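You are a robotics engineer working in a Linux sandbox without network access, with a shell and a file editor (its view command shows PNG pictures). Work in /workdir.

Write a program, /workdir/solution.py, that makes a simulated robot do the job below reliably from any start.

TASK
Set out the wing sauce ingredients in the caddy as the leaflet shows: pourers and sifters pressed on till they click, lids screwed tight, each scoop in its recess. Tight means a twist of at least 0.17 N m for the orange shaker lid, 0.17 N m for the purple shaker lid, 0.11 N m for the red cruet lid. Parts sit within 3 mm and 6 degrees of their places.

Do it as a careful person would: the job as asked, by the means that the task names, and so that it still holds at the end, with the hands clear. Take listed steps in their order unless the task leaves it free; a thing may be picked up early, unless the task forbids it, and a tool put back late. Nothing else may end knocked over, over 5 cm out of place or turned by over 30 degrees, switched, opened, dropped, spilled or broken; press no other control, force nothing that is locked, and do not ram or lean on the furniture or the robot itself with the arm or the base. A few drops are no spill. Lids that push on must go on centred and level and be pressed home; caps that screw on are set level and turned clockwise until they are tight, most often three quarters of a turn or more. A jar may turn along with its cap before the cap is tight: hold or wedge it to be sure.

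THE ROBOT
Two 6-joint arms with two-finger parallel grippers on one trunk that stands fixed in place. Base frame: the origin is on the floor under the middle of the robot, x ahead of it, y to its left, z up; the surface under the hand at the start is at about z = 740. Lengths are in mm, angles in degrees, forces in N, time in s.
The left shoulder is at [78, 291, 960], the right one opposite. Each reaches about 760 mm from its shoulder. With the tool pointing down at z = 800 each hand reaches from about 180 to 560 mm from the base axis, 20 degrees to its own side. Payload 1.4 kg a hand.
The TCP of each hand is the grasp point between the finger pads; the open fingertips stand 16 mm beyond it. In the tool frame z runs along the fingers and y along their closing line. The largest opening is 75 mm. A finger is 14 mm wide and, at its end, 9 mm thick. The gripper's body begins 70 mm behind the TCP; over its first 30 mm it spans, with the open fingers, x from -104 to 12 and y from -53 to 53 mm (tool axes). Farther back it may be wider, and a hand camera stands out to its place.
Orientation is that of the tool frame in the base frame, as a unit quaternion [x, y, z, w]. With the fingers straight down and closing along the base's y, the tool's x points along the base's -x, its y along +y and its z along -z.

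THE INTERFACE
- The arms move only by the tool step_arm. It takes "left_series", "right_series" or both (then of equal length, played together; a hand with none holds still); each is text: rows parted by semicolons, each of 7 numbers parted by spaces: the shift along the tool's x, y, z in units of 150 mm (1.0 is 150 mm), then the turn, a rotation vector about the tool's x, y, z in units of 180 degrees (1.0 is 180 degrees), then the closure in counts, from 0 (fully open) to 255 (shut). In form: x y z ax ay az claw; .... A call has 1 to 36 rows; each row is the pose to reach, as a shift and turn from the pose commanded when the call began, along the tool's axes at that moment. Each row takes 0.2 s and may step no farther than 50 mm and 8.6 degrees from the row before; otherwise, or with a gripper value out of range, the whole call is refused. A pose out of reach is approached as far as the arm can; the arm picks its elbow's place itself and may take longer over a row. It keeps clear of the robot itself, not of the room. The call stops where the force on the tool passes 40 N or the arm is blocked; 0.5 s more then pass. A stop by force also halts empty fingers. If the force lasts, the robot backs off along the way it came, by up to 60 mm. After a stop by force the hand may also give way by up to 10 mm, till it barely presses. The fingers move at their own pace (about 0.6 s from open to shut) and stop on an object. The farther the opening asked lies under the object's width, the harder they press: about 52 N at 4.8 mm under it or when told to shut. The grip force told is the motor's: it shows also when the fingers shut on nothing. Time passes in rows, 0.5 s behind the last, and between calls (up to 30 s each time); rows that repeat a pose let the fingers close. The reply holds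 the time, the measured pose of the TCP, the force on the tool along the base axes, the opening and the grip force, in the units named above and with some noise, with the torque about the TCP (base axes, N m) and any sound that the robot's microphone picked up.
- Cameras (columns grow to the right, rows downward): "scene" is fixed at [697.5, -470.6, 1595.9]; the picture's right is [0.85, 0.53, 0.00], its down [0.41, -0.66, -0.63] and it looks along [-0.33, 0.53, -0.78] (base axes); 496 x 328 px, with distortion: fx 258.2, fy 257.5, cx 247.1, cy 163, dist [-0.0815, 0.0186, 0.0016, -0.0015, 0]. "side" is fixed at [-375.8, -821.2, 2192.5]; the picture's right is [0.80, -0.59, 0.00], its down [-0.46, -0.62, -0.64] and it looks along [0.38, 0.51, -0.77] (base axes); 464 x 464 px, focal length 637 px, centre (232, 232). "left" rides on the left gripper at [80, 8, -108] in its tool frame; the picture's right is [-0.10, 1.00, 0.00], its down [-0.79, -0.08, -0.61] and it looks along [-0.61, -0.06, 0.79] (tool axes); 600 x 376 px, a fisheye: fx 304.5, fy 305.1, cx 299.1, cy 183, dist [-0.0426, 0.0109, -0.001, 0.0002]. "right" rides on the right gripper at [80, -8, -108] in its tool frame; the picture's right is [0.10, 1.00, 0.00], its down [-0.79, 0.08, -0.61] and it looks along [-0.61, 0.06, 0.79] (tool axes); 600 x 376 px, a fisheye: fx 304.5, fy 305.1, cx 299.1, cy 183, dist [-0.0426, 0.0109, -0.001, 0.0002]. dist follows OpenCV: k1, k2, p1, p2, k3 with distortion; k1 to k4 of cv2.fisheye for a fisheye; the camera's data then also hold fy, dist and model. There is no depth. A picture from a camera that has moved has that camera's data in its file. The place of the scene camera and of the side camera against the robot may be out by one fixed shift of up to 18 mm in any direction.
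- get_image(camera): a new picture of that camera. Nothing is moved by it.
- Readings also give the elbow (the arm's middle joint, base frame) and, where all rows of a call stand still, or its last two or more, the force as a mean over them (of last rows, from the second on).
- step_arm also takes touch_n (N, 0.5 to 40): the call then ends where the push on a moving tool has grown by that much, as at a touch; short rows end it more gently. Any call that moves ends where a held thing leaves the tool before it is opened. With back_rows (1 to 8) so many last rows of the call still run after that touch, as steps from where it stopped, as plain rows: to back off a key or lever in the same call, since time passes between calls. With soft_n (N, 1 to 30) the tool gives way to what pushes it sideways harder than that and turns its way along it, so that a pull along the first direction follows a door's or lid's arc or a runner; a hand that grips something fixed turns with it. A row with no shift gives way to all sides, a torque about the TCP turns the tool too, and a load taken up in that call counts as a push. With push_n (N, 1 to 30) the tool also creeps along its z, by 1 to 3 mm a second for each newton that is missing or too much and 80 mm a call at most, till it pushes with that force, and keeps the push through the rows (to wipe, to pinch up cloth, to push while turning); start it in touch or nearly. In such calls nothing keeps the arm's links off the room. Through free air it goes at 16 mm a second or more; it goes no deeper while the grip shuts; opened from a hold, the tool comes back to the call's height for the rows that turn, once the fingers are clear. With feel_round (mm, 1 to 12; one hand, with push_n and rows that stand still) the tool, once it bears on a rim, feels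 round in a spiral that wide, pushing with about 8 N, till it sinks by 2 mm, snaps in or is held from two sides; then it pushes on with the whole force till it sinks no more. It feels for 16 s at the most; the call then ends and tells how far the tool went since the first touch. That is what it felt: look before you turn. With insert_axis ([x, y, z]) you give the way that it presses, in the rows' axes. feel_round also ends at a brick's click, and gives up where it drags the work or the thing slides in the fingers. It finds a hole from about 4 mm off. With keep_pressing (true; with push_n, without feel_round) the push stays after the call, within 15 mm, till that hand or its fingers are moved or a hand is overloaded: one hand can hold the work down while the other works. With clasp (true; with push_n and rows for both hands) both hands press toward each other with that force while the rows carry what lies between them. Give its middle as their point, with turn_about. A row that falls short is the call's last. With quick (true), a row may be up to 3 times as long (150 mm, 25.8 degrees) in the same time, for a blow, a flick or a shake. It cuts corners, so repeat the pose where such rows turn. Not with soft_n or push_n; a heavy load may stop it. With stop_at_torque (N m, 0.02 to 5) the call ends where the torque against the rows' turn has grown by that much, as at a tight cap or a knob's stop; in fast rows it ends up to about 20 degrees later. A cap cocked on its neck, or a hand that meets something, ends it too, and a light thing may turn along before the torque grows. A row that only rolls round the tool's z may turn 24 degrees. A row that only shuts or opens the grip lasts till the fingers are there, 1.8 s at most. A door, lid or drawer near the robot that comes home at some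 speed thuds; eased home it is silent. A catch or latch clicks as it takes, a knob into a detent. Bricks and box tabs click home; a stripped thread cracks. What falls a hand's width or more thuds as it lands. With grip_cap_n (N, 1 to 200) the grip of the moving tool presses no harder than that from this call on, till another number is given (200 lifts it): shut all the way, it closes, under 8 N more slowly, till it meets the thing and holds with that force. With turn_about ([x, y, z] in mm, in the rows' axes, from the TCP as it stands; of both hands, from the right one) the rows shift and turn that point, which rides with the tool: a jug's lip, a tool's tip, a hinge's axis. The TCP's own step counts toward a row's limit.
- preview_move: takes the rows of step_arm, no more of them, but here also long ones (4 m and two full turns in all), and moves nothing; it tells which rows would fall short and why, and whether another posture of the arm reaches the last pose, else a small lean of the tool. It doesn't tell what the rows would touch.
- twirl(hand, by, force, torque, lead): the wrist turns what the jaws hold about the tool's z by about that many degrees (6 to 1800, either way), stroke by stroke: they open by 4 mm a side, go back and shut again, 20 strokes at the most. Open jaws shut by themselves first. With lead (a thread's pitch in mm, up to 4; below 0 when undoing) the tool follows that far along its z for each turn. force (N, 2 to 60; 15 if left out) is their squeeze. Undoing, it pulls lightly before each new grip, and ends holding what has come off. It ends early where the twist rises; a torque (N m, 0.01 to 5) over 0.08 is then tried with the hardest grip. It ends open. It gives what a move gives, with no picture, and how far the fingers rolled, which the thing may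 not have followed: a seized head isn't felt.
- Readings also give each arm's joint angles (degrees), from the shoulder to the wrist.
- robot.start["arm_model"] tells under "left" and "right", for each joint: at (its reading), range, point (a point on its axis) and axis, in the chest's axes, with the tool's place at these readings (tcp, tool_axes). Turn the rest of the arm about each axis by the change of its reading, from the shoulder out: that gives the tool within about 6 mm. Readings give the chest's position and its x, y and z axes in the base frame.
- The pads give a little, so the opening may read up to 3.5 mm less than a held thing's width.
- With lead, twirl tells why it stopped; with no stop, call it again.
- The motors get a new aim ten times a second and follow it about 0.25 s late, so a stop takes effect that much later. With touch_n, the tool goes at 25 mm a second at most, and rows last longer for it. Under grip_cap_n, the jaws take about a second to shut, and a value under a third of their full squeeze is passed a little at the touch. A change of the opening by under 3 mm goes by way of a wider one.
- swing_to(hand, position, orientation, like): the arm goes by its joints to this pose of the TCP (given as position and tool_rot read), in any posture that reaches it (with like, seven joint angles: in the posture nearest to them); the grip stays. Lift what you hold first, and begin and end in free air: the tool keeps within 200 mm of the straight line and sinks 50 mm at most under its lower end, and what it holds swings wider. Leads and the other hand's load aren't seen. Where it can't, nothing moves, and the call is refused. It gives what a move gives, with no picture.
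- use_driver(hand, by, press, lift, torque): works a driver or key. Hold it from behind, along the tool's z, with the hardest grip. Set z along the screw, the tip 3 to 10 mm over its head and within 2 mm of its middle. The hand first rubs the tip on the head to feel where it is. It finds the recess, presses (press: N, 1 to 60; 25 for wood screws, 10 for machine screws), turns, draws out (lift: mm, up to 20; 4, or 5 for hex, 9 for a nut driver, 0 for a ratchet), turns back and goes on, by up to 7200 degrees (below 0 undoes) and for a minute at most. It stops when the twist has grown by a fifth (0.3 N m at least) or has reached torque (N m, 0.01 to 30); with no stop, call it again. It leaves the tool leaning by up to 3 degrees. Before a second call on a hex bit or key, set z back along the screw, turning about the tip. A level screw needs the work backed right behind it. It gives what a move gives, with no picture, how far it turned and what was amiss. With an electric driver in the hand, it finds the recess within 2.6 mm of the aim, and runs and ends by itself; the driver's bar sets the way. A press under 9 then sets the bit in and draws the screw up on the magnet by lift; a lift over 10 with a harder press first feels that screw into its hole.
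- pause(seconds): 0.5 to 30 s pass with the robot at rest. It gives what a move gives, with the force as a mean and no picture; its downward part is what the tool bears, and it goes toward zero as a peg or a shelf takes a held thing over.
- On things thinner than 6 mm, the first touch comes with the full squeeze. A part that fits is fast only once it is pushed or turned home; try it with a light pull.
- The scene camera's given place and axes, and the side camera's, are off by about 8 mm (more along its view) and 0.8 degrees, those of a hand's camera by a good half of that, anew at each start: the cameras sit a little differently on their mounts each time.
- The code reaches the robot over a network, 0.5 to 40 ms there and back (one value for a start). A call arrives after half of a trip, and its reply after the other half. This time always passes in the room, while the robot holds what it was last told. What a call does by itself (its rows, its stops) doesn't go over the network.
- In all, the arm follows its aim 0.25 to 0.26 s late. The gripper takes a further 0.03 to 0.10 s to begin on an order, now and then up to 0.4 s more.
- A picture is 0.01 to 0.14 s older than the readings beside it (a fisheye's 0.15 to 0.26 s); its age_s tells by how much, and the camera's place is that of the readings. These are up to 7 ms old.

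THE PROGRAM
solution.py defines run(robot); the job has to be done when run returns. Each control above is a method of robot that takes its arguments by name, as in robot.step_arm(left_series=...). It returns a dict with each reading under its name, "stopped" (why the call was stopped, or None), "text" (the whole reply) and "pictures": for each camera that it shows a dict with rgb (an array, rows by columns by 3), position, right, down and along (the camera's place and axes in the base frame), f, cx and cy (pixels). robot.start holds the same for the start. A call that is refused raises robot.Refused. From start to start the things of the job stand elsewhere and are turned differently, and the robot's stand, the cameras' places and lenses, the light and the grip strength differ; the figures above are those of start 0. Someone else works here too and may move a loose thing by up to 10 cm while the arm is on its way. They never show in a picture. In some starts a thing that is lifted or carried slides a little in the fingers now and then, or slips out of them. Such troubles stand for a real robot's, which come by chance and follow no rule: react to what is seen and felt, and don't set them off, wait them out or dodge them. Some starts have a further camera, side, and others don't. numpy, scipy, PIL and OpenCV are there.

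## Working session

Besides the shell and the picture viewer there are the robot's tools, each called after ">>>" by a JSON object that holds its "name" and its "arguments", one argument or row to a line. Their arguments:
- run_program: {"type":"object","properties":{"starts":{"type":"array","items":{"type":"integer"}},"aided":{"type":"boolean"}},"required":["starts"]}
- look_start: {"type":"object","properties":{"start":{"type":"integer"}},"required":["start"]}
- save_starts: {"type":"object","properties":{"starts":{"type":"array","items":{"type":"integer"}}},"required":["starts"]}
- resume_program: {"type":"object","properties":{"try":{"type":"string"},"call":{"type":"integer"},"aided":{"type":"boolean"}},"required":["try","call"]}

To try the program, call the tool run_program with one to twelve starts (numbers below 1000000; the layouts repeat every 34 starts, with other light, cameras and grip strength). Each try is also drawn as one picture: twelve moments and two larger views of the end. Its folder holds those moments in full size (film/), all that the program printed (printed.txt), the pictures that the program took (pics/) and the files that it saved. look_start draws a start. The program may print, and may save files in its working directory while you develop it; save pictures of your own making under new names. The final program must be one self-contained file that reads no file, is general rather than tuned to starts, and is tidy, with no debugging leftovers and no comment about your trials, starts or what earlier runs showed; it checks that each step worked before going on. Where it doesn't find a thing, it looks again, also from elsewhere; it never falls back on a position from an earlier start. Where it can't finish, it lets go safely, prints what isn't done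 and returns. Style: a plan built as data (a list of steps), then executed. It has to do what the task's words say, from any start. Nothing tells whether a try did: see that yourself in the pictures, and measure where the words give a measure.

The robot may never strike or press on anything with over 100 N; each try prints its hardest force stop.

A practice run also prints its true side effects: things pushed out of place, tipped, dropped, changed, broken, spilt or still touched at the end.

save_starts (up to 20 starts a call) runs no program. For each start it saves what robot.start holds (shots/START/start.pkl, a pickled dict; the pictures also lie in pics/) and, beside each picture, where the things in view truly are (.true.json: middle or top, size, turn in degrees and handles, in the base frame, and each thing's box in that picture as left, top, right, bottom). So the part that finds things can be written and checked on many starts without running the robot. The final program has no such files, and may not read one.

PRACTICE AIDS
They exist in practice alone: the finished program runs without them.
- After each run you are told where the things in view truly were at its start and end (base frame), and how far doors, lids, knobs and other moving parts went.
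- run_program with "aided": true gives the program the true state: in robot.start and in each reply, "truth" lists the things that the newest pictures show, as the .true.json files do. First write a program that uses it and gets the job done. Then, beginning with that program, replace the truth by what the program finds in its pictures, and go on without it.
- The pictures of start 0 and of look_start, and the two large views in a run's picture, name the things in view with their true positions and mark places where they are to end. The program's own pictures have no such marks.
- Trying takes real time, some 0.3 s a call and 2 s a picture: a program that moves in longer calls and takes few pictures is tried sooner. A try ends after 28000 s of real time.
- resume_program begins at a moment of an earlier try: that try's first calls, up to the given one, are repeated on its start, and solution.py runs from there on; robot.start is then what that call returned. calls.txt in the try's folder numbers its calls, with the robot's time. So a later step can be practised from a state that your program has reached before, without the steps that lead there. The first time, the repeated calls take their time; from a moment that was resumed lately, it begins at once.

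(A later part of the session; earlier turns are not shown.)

```bash
cd /workdir && wc -l src/*.py
```

```text
   203 src/00_geometry.py
   244 src/01_vision.py
   142 src/02_shapes.py
   169 src/02t_things.py
   155 src/03_calibration.py
   195 src/04_arm.py
   145 src/05_planning.py
   330 src/06_room.py
   301 src/07_crew.py
   169 src/08_holds.py
   381 src/09_handling.py
   168 src/10_plan.py
  2602 total
```

```bash
cd /workdir && cat src/00_geometry.py src/01_vision.py src/02_shapes.py
```

```text
"""Sets out the wing sauce caddy as its leaflet shows.

Both arms are first calibrated against the caddy with their hand cameras. Every thing is then
found in the pictures by fitting a model of its edges, and the steps of PLAN are carried out,
each one checked and tried again where it did not work. Lengths are in mm, angles in degrees.
"""
from contextlib import suppress
from copy import copy
from dataclasses import dataclass, replace
from functools import lru_cache, partial

import cv2
import numpy as np
from numpy.lib.stride_tricks import sliding_window_view
from scipy.fft import fft2, ifft2, next_fast_len
from scipy.optimize import linear_sum_assignment
from scipy.sparse.csgraph import dijkstra
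from scipy.spatial.transform import Rotation

# ---------------------------------------------------------------------------- geometry

TABLE_Z = 740.0
PLATE_X, PLATE_Z = 163.5, 861.0
UP = np.array([0.0, 0.0, 1.0])


def axis_turn(axis, angle):
    """Rotation about x (0), y (1) or z (2); takes arrays of angles too."""
    a = np.radians(angle)
    i, j = (axis + 1) % 3, (axis + 2) % 3
    rot = np.zeros(np.shape(a) + (3, 3))
    rot[..., axis, axis] = 1
    rot[..., i, i] = rot[..., j, j] = np.cos(a)
    rot[..., j, i] = np.sin(a)
    rot[..., i, j] = -np.sin(a)
    return rot


def rx(angle):
    return axis_turn(0, angle)


def ry(angle):
    return axis_turn(1, angle)


def rz(angle):
    return axis_turn(2, angle)


def turn(vector):
    vector = np.asarray(vector, float)
    flat = Rotation.from_rotvec(np.radians(vector.reshape(-1, 3))).as_matrix()
    return flat.reshape(vector.shape[:-1] + (3, 3))


def turn_vector(rot):
    flat = Rotation.from_matrix(rot.reshape(-1, 3, 3)).as_rotvec(degrees=True)
    return flat.reshape(rot.shape[:-2] + (3,))


def pose(rot=np.eye(3), place=(0.0, 0.0, 0.0)):
    place = np.asarray(place, float)
    out = np.zeros(np.broadcast_shapes(rot.shape[:-2], place.shape[:-1]) + (4, 4))
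    out[..., :3, :3], out[..., :3, 3], out[..., 3, 3] = rot, place, 1
    return out


def shift(x, y, z):
    return pose(place=(x, y, z))


def raised(frame, height):
    return shift(0, 0, height) @ frame


def lifted(frame, height):
    """Raised; close to the robot's plate, which overhangs the table, on a slant away from it."""
    slant = np.clip((PLATE_X + 52 - frame[..., 0, 3]) / 100, 0, 0.35)
    return pose(place=height * (UP + slant[..., None] * [1, 0, 0])) @ frame


def rotate(rot, vector):
    return (rot @ np.asarray(vector, float)[..., None])[..., 0]


def inverse(frame):
    back = np.swapaxes(frame[..., :3, :3], -1, -2)
    return pose(back, -rotate(back, frame[..., :3, 3]))


def apply(frame, points):
    """Points (n x 3, or one) seen through a frame, or through each of many frames."""
    points = np.asarray(points, float)
    if points.ndim == 1:
        return frame[..., :3, :3] @ points + frame[..., :3, 3]
    return points @ np.swapaxes(frame[..., :3, :3], -1, -2) + frame[..., None, :3, 3]


def twist(frame):
    return np.concatenate([frame[..., :3, 3], turn_vector(frame[..., :3, :3])], -1)


def from_twist(six):
    six = np.asarray(six, float)
    return pose(turn(six[..., 3:]), six[..., :3])


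def norm(vector):
    return np.linalg.norm(vector, axis=-1)


def unit(vector):
    return vector / (norm(vector)[..., None] + 1e-12)


def wrap(angle, period=360.0):
    return (angle + period / 2) % period - period / 2


def yaw_of(frame):
    return np.degrees(np.arctan2(frame[..., 1, 0] - frame[..., 0, 1], frame[..., 0, 0] + frame[..., 1, 1]))


def lean_of(frame):
    return np.degrees(np.arccos(np.clip(frame[..., 2, 2], -1, 1)))


def on_table(frame):
    return pose(rz(yaw_of(frame)), [*frame[:2, 3], TABLE_Z])


def is_fallen(frame):
    return bool(lean_of(frame) > 45)


def between(start, end, count):
    """Poses on the straight way from start (left out) to end."""
    part = np.arange(1, count + 1)[:, None] / count
    swing = turn_vector(start[:3, :3].T @ end[:3, :3])
    return pose(start[:3, :3] @ turn(part * swing), start[:3, 3] + part * (end[:3, 3] - start[:3, 3]))


# ---------------------------------------------------------------------------- kinematics

SIDE = {"left": 1.0, "right": -1.0}
DOWN = np.diag([-1.0, 1.0, -1.0])
JOINT_LOW = np.array([-148.0, -88.0, 2.0, -88.0, 2.0, -118.0])
JOINT_HIGH = np.array([173.0, 118.0, 175.0, 88.0, 178.0, 118.0])
UPPER_ARM, FOREARM, WRIST, HAND = (0, 0, 264.0), (245.0, 0, 60.0), (0, 0, -74.0), (-44.0, 0, -166.3)


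def shoulder(hand):
    return np.array([60.0, 300.0 * SIDE[hand], 960.0])


def forward(hand, q):
    """Tool pose at these joint angles, and the places of shoulder, elbow and both wrist joints."""
    q, side = np.asarray(q, float), SIDE[hand]
    rot = rz(-side * q[..., 0])
    chain = [shoulder(hand) + rot @ [20.0, 0, 0]]
    for angle, link in ((q[..., 1], UPPER_ARM), (q[..., 2] - 90, FOREARM), (q[..., 3] - 90, WRIST)):
        rot = rot @ ry(angle)
        chain.append(chain[-1] + rot @ link)
    rot = rot @ rx(side * (q[..., 4] - 90)) @ rz(side * q[..., 5])
    return pose(rot @ DOWN, chain[-1] + rot @ HAND), np.stack(chain, -2)


def joints_for(hand, tool):
    """Joint angles of a tool pose with the elbow up; where it is too far, the arm is straight."""
    side = SIDE[hand]
    wrist = apply(tool, HAND) - shoulder(hand)
    pan = np.degrees(np.arctan2(wrist[..., 1], wrist[..., 0]))
    rot = rz(-pan) @ tool[..., :3, :3] @ DOWN
    pitch = np.arctan2(rot[..., 0, 2], rot[..., 2, 2])
    out = np.hypot(wrist[..., 0], wrist[..., 1]) - 20 - WRIST[2] * np.sin(pitch)
    up = wrist[..., 2] - WRIST[2] * np.cos(pitch)
    upper, fore = UPPER_ARM[2], np.hypot(FOREARM[0], FOREARM[2])
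    cosine = (out ** 2 + up ** 2 - upper ** 2 - fore ** 2) / (2 * upper * fore)
    bend = np.arccos(np.clip(cosine, -1, 1))
    lift = np.degrees(np.arctan2(out, up) - np.arctan2(fore * np.sin(bend), upper + fore * np.cos(bend)))
    elbow = np.degrees(bend + np.arctan2(FOREARM[2], FOREARM[0]))
    sideways = -np.degrees(np.arcsin(np.clip(rot[..., 1, 2], -1, 1)))
    roll = np.degrees(np.arctan2(rot[..., 1, 0], rot[..., 1, 1]))
    return np.stack([-side * pan, lift, elbow, np.degrees(pitch) + 180 - lift - elbow,
                     90 + side * sideways, side * roll], -1)


def tool_pose(place, heading, tilt):
    """The tool with a level closing line, its fingers leaning by tilt toward the heading."""
    return pose(rz(heading) @ ry(-np.asarray(tilt, float)) @ DOWN, place)


def bearing(hand, place):
    away = np.asarray(place)[..., :2] - shoulder(hand)[:2]
    return np.degrees(np.arctan2(away[..., 1], away[..., 0]))


def nominal_mount(hand):
    """Where a hand's camera is said to be, in the tool's frame."""
    side = SIDE[hand]
    return pose(rz(5.61 * side) @ ry(-37.74) @ rz(90), (79.7, 7.8 * side, -108.3))

# ---------------------------------------------------------------------------- pictures

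EDGE_STRENGTH = 0.06


def sample(image, uv, mode=cv2.INTER_LINEAR):
    """Image values at the pixel places uv (... x 2); zero outside."""
    flat = np.asarray(uv, np.float32).reshape(-1, 2)
    count = len(flat)
    flat = np.concatenate([flat, np.zeros((-count % 1024 or 1024 * (count == 0), 2), np.float32)])
    values = cv2.remap(image, flat.reshape(-1, 1024, 2), None, mode)
    return values.reshape((-1,) + image.shape[2:])[:count].reshape(np.shape(uv)[:-1] + image.shape[2:])


class Shot:
    """One picture of a hand's fisheye camera. The arm adds its joints and the camera's true place."""

    def __init__(self, picture, hand, opening=75.0):
        self.hand, self.opening = hand, opening
        self.rgb = picture["rgb"].astype(np.float32)
        self.focal = np.array([picture["f"], picture["fy"]])
        self.centre = np.array([picture["cx"], picture["cy"]])
        self.dist = np.array(picture["dist"], float)
        self.joints = self.play = self.camera = self.bamboo = None
        rows, columns = np.indices(self.rgb.shape[:2])
        self.lit = np.hypot(columns - self.centre[0], rows - self.centre[1]) < 1.02 * self.focal[0]
        self.lit[:2] = self.lit[-2:] = self.lit[:, :2] = self.lit[:, -2:] = False
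        self.clear = self.lit.astype(np.uint8)

    def project(self, points):
        """Pixels of points given in the camera's frame."""
        radius = np.hypot(points[..., 0], points[..., 1]) + 1e-9
        angle = np.arctan2(radius, points[..., 2])
        bent = angle * (1 + np.polyval(np.r_[self.dist[::-1], 0], np.minimum(angle, 1.6) ** 2))
        return points[..., :2] * (bent / radius)[..., None] * self.focal + self.centre

    def pixels(self, points):
        """Pixels of points given in the base frame."""
        return self.project((points - self.camera[:3, 3]) @ self.camera[:3, :3])

    def quality(self, points, cameras=None):
        """How well points on the table show, from this camera or from others like it; 1 is good."""
        cameras = self.camera if cameras is None else cameras
        seen = apply(inverse(cameras), points)
        clear = sample(cv2.erode(self.clear, np.ones((25, 25), np.uint8)), self.project(seen), cv2.INTER_NEAREST)
        back, above = points[:, 0] - cameras[..., 0, 3, None], cameras[..., 2, 3, None] - points[:, 2]
        past_plate = back * (PLATE_Z - points[:, 2]) < (points[:, 0] - PLATE_X) * above
        return 300.0 * clear * past_plate * above / norm(seen) ** 2


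@lru_cache(maxsize=6)
def slopes(shot, blur):
    """Colour gradients along columns and rows, as parts of the local brightness."""
    soft = cv2.GaussianBlur(shot.rgb, (0, 0), blur)
    level = cv2.GaussianBlur(cv2.transform(shot.rgb, np.full((3, 3), 1 / 3)), (0, 0), blur + 1) + 25
    return [cv2.Sobel(soft, cv2.CV_32F, dx, 1 - dx, scale=(blur + 0.6) / 8) / level for dx in (1, 0)]


@dataclass
class Edges:
    """Sample points on a model's edges: place, direction, the way inward, colour step and weight."""
    places: np.ndarray
    along: np.ndarray
    inward: np.ndarray
    step: np.ndarray
    weight: np.ndarray

    def __getitem__(self, chosen):
        return Edges(*(column[chosen] for column in vars(self).values()))

    def __len__(self):
        return len(self.places)

    @staticmethod
    def of(places, along, inward, step=(0, 0, 0), weight=1.0):
        """A step of zero stands for any change of colour."""
        full = [np.broadcast_to(np.asarray(v, float), places.shape) for v in (along, inward, step)]
        return Edges(places, *full[:2], unit(full[2]), np.broadcast_to(weight, len(places)))

    @staticmethod
    def join(parts):
        return Edges(*(np.concatenate(columns) for columns in zip(*(vars(p).values() for p in parts))))


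@dataclass
class Fit:
    """A model's pose in the camera's frame and how well the picture bears it out."""
    frame: np.ndarray
    information: np.ndarray
    support: float
    seen: float
    surprise: float


def edge_pixels(shot, edges, frame):
    """Pixels of the edge points, their inward normals and how they move with the model's twist."""
    uv = shot.project(apply(frame, edges.places))
    tangent = shot.project(apply(frame, edges.places + 0.01 * edges.along)) - uv
    inward = shot.project(apply(frame, edges.places + 0.01 * edges.inward)) - uv
    normal = unit(tangent[:, ::-1] * [1, -1])
    normal *= np.where((normal * inward).sum(1) < 0, -1, 1)[:, None]
    moved = shot.project(apply(frame @ from_twist(0.01 * np.eye(6)), edges.places))
    return uv, normal, (moved - uv).transpose(1, 2, 0) / 0.01


def edge_strength(shot, blur, uv, normal, step):
    """How strongly the picture shows each edge (last but one axis of uv) at these pixels."""
    by_column, by_row = (sample(slope, uv) for slope in slopes(shot, blur))
    nx, ny = normal[:, :1].astype(np.float32), normal[:, 1:].astype(np.float32)
    across, along = by_column * nx + by_row * ny, by_row * nx - by_column * ny
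    size = np.sqrt(np.einsum("...k,...k->...", across, across))
    strength = np.where(step.any(1), np.einsum("...nk,nk->...n", across, step.astype(np.float32)), size)
    return np.maximum(strength - 0.5 * np.sqrt(np.einsum("...k,...k->...", along, along)), 0)


def nearest_edges(shot, uv, normal, step, reach):
    """Offsets along the normals to the best edge within reach, and the strengths there."""
    offsets = np.arange(-reach - 0.5, reach + 0.51, 0.5)
    strength = edge_strength(shot, 0.7, uv + offsets[:, None, None] * normal, normal, step)
    before, here, after = strength[:-2], strength[1:-1], strength[2:]
    peak = (here >= before) & (here > after)
    merit = peak * here / (here + EDGE_STRENGTH) * np.exp(-0.7 * (offsets[1:-1, None] / reach) ** 2)
    best, index = merit.argmax(0), np.arange(len(uv))
    found = merit[best, index] > 0
    offsets = offsets[1:-1][best]
    low, middle, high = edge_strength(shot, 0.7, uv + (offsets + [[-1], [0], [1]])[..., None] * normal, normal, step)
    fine = np.clip(0.5 * (low - high) / np.minimum(low - 2 * middle + high, -1e-6), -0.5, 0.5)
    return offsets + fine, here[best, index] * found


def search(shot, edges, frame, root, rng):
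    """The twist, within the spread whose root is given, that lays the edges best on the picture's."""
    edges = edges[::1 + len(edges) // 160]
    uv, normal, motion = edge_pixels(shot, edges, frame)
    motion = (motion @ root).astype(np.float32)
    across = np.einsum("nd,ndk->nk", normal, motion)
    if np.sqrt((across ** 2).sum(1).mean()) < 0.7:
        return np.zeros(6)
    mean, spread, best = np.zeros(6), 1.2 * np.eye(6), np.zeros(6)
    for count in (1500, 700, 500, 400, 300):
        pixels = np.sqrt(((across @ spread) ** 2).sum(1).mean())
        blur = 0.7 if pixels < 3 else 1.5 if pixels < 9 else 2.5
        tries = np.vstack([best, mean + rng.standard_normal((count, 6)) @ spread.T]).astype(np.float32)
        at = (tries @ motion.reshape(-1, 6).T).reshape(len(tries), -1, 2) + uv.astype(np.float32)
        strength = edge_strength(shot, blur, at, normal, edges.step)
        shown = np.where(sample(shot.clear, at, cv2.INTER_NEAREST), strength / (strength + EDGE_STRENGTH), 0.25)
        merit = shown @ edges.weight / edges.weight.sum() - 0.004 * (tries ** 2).sum(1)
        order = np.argsort(-merit)[:count // 25]
        best, mean = tries[order[0]], tries[order[:6]].mean(0)
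        spread = np.linalg.cholesky(np.cov(tries[order].T) + 0.1 * spread @ spread.T)
        if pixels < 0.8:
            break
    return root @ best


def locate(shot, model, frame, sigma, hidden=None):
    """Fits a model, expected at frame (camera's frame) within sigma, to the edges in a picture.

    sigma holds six deviations (shift and turn in the model's axes) or their covariance. model
    gives its edges as seen from an eye; hidden tells which points (camera's frame) are covered.
    """
    covariance = np.diag(np.square(sigma)) if np.ndim(sigma) == 1 else sigma
    prior, root, expected = np.linalg.inv(covariance), np.linalg.cholesky(covariance), frame

    def in_view(at):
        edges = model(inverse(at)[:3, 3])
        points = apply(at, edges.places)
        clear = sample(shot.clear, shot.project(points), cv2.INTER_NEAREST) > 0
        if hidden is not None:
            clear &= ~hidden(points)
        return edges[clear], edges.weight[clear].sum() / max(edges.weight.sum(), 1e-9)

    for stage, reach in enumerate((None, 2.5, 2.0, 1.5, 1.5)):
        edges, seen = in_view(frame)
        if len(edges) < 10:
            return Fit(expected, np.zeros((6, 6)), 0.0, 0.0, 0.0)
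        if reach is None:
            frame = frame @ from_twist(search(shot, edges, frame, root, np.random.default_rng(stage)))
            continue
        uv, normal, motion = edge_pixels(shot, edges, frame)
        slope = np.einsum("nd,ndk->nk", normal, motion)
        offset, strength = nearest_edges(shot, uv, normal, edges.step, reach)
        trust = strength / (strength + EDGE_STRENGTH)
        away, change = twist(inverse(expected) @ frame), np.zeros(6)
        for scale in (reach / 2, 0.7, 0.5, 0.5):
            weight = 2.0 * edges.weight * trust ** 2 / (1 + ((offset - slope @ change) / scale) ** 2)
            information = slope.T @ (slope * weight[:, None])
            change = np.linalg.solve(information + prior, slope.T @ (weight * offset) - prior @ away)
        frame = frame @ from_twist(change)
    agrees = np.minimum(2 * trust, 1) * np.exp(-0.5 * ((offset - slope @ change) / 0.8) ** 2)
    away = twist(inverse(expected) @ frame)
    return Fit(frame, information, float(agrees @ edges.weight / edges.weight.sum()), float(seen),
               float(np.sqrt(away @ prior @ away)))


class Grid:
    """A level raster over the table; its rows go with x, its columns with y."""

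    def __init__(self, low, high, pitch):
        self.low, self.pitch = np.array(low, float), pitch
        self.shape = tuple(next_fast_len(int(size)) * 4 for size in np.ceil((high - self.low) / pitch / 4))
        self.xy = self.low + pitch * np.stack(np.indices(self.shape), -1)

    def view(self, shot, height):
        """The picture as it lies on the plane at this height, and where it shows that plane."""
        coarse = self.xy[::4, ::4] + 1.5 * self.pitch
        uv = shot.pixels(np.concatenate([coarse, np.full(coarse.shape[:2] + (1,), height)], -1))
        uv = cv2.resize(uv.astype(np.float32), self.shape[::-1])
        return cv2.remap(shot.rgb, uv, None, cv2.INTER_LINEAR), cv2.remap(shot.clear, uv, None, cv2.INTER_NEAREST)

    def peaks(self, score, apart, count):
        """Cells of the highest scores, each the best within some distance."""
        size = 2 * int(apart / self.pitch) + 1
        cells = np.argwhere((score >= cv2.dilate(score, np.ones((size, size), np.uint8))) & (score > 0))
        return [tuple(cell) for cell in cells[np.argsort(-score[tuple(cells.T)])[:count]]]


def edge_field(colours, clear, blur):
    """Edges as complex numbers: twice their direction, and a size that saturates."""
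    soft, total = cv2.GaussianBlur(colours, (0, 0), 0.7), np.ones((1, 3))
    level = cv2.GaussianBlur(cv2.transform(colours, total / 3), (0, 0), 2) + 25
    down, across = cv2.Sobel(soft, cv2.CV_32F, 0, 1), cv2.Sobel(soft, cv2.CV_32F, 1, 0)
    real, imaginary = cv2.transform(down * down - across * across, total), cv2.transform(2 * down * across, total)
    scale = cv2.erode(clear, np.ones((5, 5), np.uint8)) / (np.hypot(real, imaginary) + (8 * EDGE_STRENGTH * level) ** 2)
    return cv2.GaussianBlur(real * scale, (0, 0), blur) + 1j * cv2.GaussianBlur(imaginary * scale, (0, 0), blur)


def sweep(shot, edges, grid, height, yaws, blur, count, favour=1.0):
    """The likeliest (score, frame) for a model of level edges that stands on a plane."""
    levels = np.unique(edges.places[:, 2])
    spectra = [fft2(edge_field(*grid.view(shot, height + level), blur)) for level in levels]
    scores = []
    for yaw in yaws:
        cells = np.round(edges.places @ rz(yaw).T / grid.pitch).astype(int)[:, :2] % grid.shape
        inward = edges.inward @ rz(yaw).T
        phase, total = edges.weight * (inward[:, 0] + 1j * inward[:, 1]) ** 2, 0
        for level, spectrum in zip(levels, spectra):
            pattern, chosen = np.zeros(grid.shape, np.complex64), edges.places[:, 2] == level
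            np.add.at(pattern, tuple(cells[chosen].T), phase[chosen])
            total = total + spectrum * fft2(pattern).conj()
        scores.append(ifft2(total).real / edges.weight.sum())
    score, turned = np.max(scores, 0) * favour, np.argmax(scores, 0)
    return [(score[cell], pose(rz(yaws[turned[cell]]), np.r_[grid.xy[cell], height]))
            for cell in grid.peaks(score, 12, count)]
# ---------------------------------------------------------------------------- shapes


@dataclass(frozen=True)
class Block:
    """An upright prism with rounded corners; its foot is narrower all round by taper. With a wall, it is hollow."""
    width: float
    depth: float
    corner: float
    low: float
    high: float
    x: float = 0.0
    y: float = 0.0
    taper: float = 0.0
    wall: float = 0.0

    def distance(self, points):
        """Signed distance of points from the block."""
        height = points[..., 2]
        over_x = np.abs(points[..., 0] - self.x) - self.width / 2 + self.corner
        over_y = np.abs(points[..., 1] - self.y) - self.depth / 2 + self.corner
        side = np.hypot(np.maximum(over_x, 0), np.maximum(over_y, 0)) - self.corner
        side += np.minimum(np.maximum(over_x, over_y), 0)
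        if self.taper:
            side += self.taper * np.clip((self.high - height) / (self.high - self.low), 0, 1)
        if self.wall:
            side = np.abs(side + self.wall / 2) - self.wall / 2
        level = np.maximum(self.low - height, height - self.high)
        return np.hypot(np.maximum(side, 0), np.maximum(level, 0)) + np.minimum(np.maximum(side, level), 0)

    def outline(self, count):
        """Points spread evenly round the top face, and their outward normals."""
        a, b = self.width / 2 - self.corner, self.depth / 2 - self.corner
        arc = np.pi / 2 * self.corner + 1e-6
        marks = np.cumsum([0, 2 * b, arc, 2 * a, arc, 2 * b, arc, 2 * a, arc]) + 1e-9 * np.arange(9)
        way = (np.arange(count) + 0.5) / count * marks[-1]
        angle = np.interp(way, marks, np.pi / 2 * np.array([0, 0, 1, 1, 2, 2, 3, 3, 4]))
        normal = np.stack([np.cos(angle), np.sin(angle), 0 * angle], -1)
        core = np.stack([np.interp(way, marks, a * np.array([1, 1, 1, -1, -1, -1, -1, 1, 1])) + self.x,
                         np.interp(way, marks, b * np.array([-1, 1, 1, 1, 1, -1, -1, -1, -1])) + self.y,
                         np.full(count, self.high)], -1)
        return core + self.corner * normal, normal

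    def rim(self, count, step=(0, 0, 0), weight=1.0):
        places, normal = self.outline(count)
        return Edges.of(places, np.cross(UP, normal), -normal, step, weight)

    def foot(self, count, eye, step=(0, 0, 0), weight=1.0):
        """The part of the lower edge that the eye can see."""
        places, normal = self.outline(count)
        places = places - self.taper * normal - (self.high - self.low) * UP
        shown = (self.facing(count, eye) > 0) | (eye[2] < self.low)
        return Edges.of(places, np.cross(UP, normal), -normal, step, weight)[shown]

    def facing(self, count, eye):
        places, normal = self.outline(count)
        return ((eye - places) * (normal - UP * self.taper / (self.high - self.low))).sum(1)

    def limbs(self, count, eye, step=(0, 0, 0), weight=1.0):
        """The upright edges of the silhouette."""
        places, normal = self.outline(120)
        facing = self.facing(120, eye) > 0
        turning = np.flatnonzero(facing != np.roll(facing, 1))
        down = -self.taper * normal[turning] - (self.high - self.low) * UP
        part = np.linspace(0.12, 0.88, count)[:, None, None]
        return Edges.of((places[turning] + part * down).reshape(-1, 3), np.tile(unit(down), (count, 1)),
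                        np.tile(-normal[turning], (count, 1)), step, weight)

    def crosses(self, eye, points, margin=0.0, beyond=False):
        """Whether the block lies between the eye and each point (or on the ray behind it)."""
        way = points - eye
        rise = np.where(np.abs(way[:, 2]) < 1e-6, 1e-6, way[:, 2])
        ends = (np.array([[self.low - margin], [self.high + margin]]) - eye[2]) / rise
        near, far = np.clip(np.sort(ends, 0), *((1, 3) if beyond else (0, 1)))
        part = near + np.linspace(0.02, 0.98, 10)[:, None] * (far - near)
        return (far > near) & (self.distance(eye + part[..., None] * way).min(0) < margin)


def disc(diameter, low, high, **more):
    return Block(diameter, diameter, diameter / 2, low, high, **more)


def square(side, corner, low, high, **more):
    return Block(side, side, corner, low, high, **more)


# The caddy's frame: origin under its middle, x along the row of wells, y toward the wells.
DECK_Z, RIM_Z, STEP_Y, WELL_Y, LABEL_Y, BOWL_Y, FOOT_Y = 18.0, 33.8, 40.0, 74.2, 31.3, -1.8, -95.8
COLUMNS = (-125.9, -63.9, -2.9, 63.1, 129.1)
CADDY_BLOCKS = (Block(324, 220, 0, 0, DECK_Z), Block(324, 70, 0, 0, RIM_Z, y=75))
WELLS = tuple(square(side, corner, 0, RIM_Z, x=x, y=WELL_Y) for x, side, corner in
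              zip(COLUMNS, (43.6, 48.7, 43.9, 52.7, 46.8), (21.8, 24.35, 7, 7, 7)))
LABELS = tuple(Block(56.6, 13.8, 0, 0, DECK_Z, x=x, y=LABEL_Y) for x in COLUMNS)
LABEL_STEPS = ((-1, -0.3, 0.5), (-1, -0.2, 0), (-0.5, -1, -0.5), (-1, -0.9, 0.3), (-0.5, -1, -0.5))
RECESSES = tuple(disc(size, 0, DECK_Z, x=x, y=y) for x, bowl in zip(COLUMNS[1:], (33.4, 24.5, 29.2, 40.8))
                 for size, y in ((bowl, BOWL_Y), (12.0, FOOT_Y)))
DARKER = (-1, -1, -0.6)


def caddy_edges(eye):
    parts = [label.rim(28, step) for label, step in zip(LABELS, LABEL_STEPS)]
    parts += [well.rim(28, DARKER) for well in WELLS]
    parts += [recess.rim(18 if recess.width > 20 else 10, DARKER) for recess in RECESSES]
    deck = CADDY_BLOCKS[0].rim(90, weight=0.5)
    parts += [deck[deck.places[:, 1] < STEP_Y], CADDY_BLOCKS[1].rim(70, weight=0.5)]
    edges = Edges.join(parts)
    return edges[(edges.places[:, 2] > DECK_Z) | ~CADDY_BLOCKS[1].crosses(eye, edges.places, 0.7)]


# A finger's outline in the tool's frame, y counted outward from its pad.
FINGER_FRONT = np.array([[6.5, 2.3, 15.45], [7.05, 6.45, -10.7], [7.5, 23.15, -52.45]])
FINGER_BACK = np.array([[-7.0, 0, 15.5], [-17.7, 0, 3.3], [-52.9, 1.7, -40.0]])
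FINGER_ROOT = np.array([[9, 0, -62], [9, 25, -62], [-70, 0, -62], [-70, 25, -62], [-20, 23, -48]])


def on_finger(points, side, opening):
    return (points + [-0.5, opening / 2, -3.4]) * [1, side, 1]


def finger_edges(opening):
    parts = []
    for side in (-1, 1):
        front, back = on_finger(FINGER_FRONT, side, opening), on_finger(FINGER_BACK, side, opening)
        for line, count, inward in ((front[:2], 12, -side), (front[1:], 14, -side), (back[:2], 5, side),
                                    (back[1:], 17, side)):
            places = line[0] + np.linspace(0.1, 0.8 if inward == side else 0.9, count)[:, None] * (line[1] - line[0])
            parts.append(Edges.of(places, unit(line[1] - line[0]), (0, inward, 0), (-1, -1, -1)))
        tip = on_finger(np.array([[7.0, 0.7, 15.7]]), side, opening)
        parts.append(Edges.of(tip, (0, 1, 0), (0, 0, -1), (-1, -1, -1), 4.0))
    return Edges.join(parts)


def gripper_hulls(opening):
    """Corner points of the convex pieces of the gripper that its camera sees."""
    front, back = FINGER_FRONT, FINGER_BACK
    pieces = [np.vstack([front[:2], back[:2], [[7, 0, 16], [7, 0, -11], [-29, 0, -11]]]),
              np.vstack([front[1:], back[2:], FINGER_ROOT, [[7, 0, -11], [-29, 0, -11]]])]
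    hulls = [on_finger(piece, side, opening) for piece in pieces for side in (-1, 1)]
    bar = np.array([[x, y, z] for x in (9, -20) for y in (-40, 25) for z in (-60, -70)])
    body = np.array([[x, y, z] for x in (12, -60) for y in (-54, 54) for z in (-70, -95)])
    return hulls + [on_finger(bar, -1, opening), body]
```

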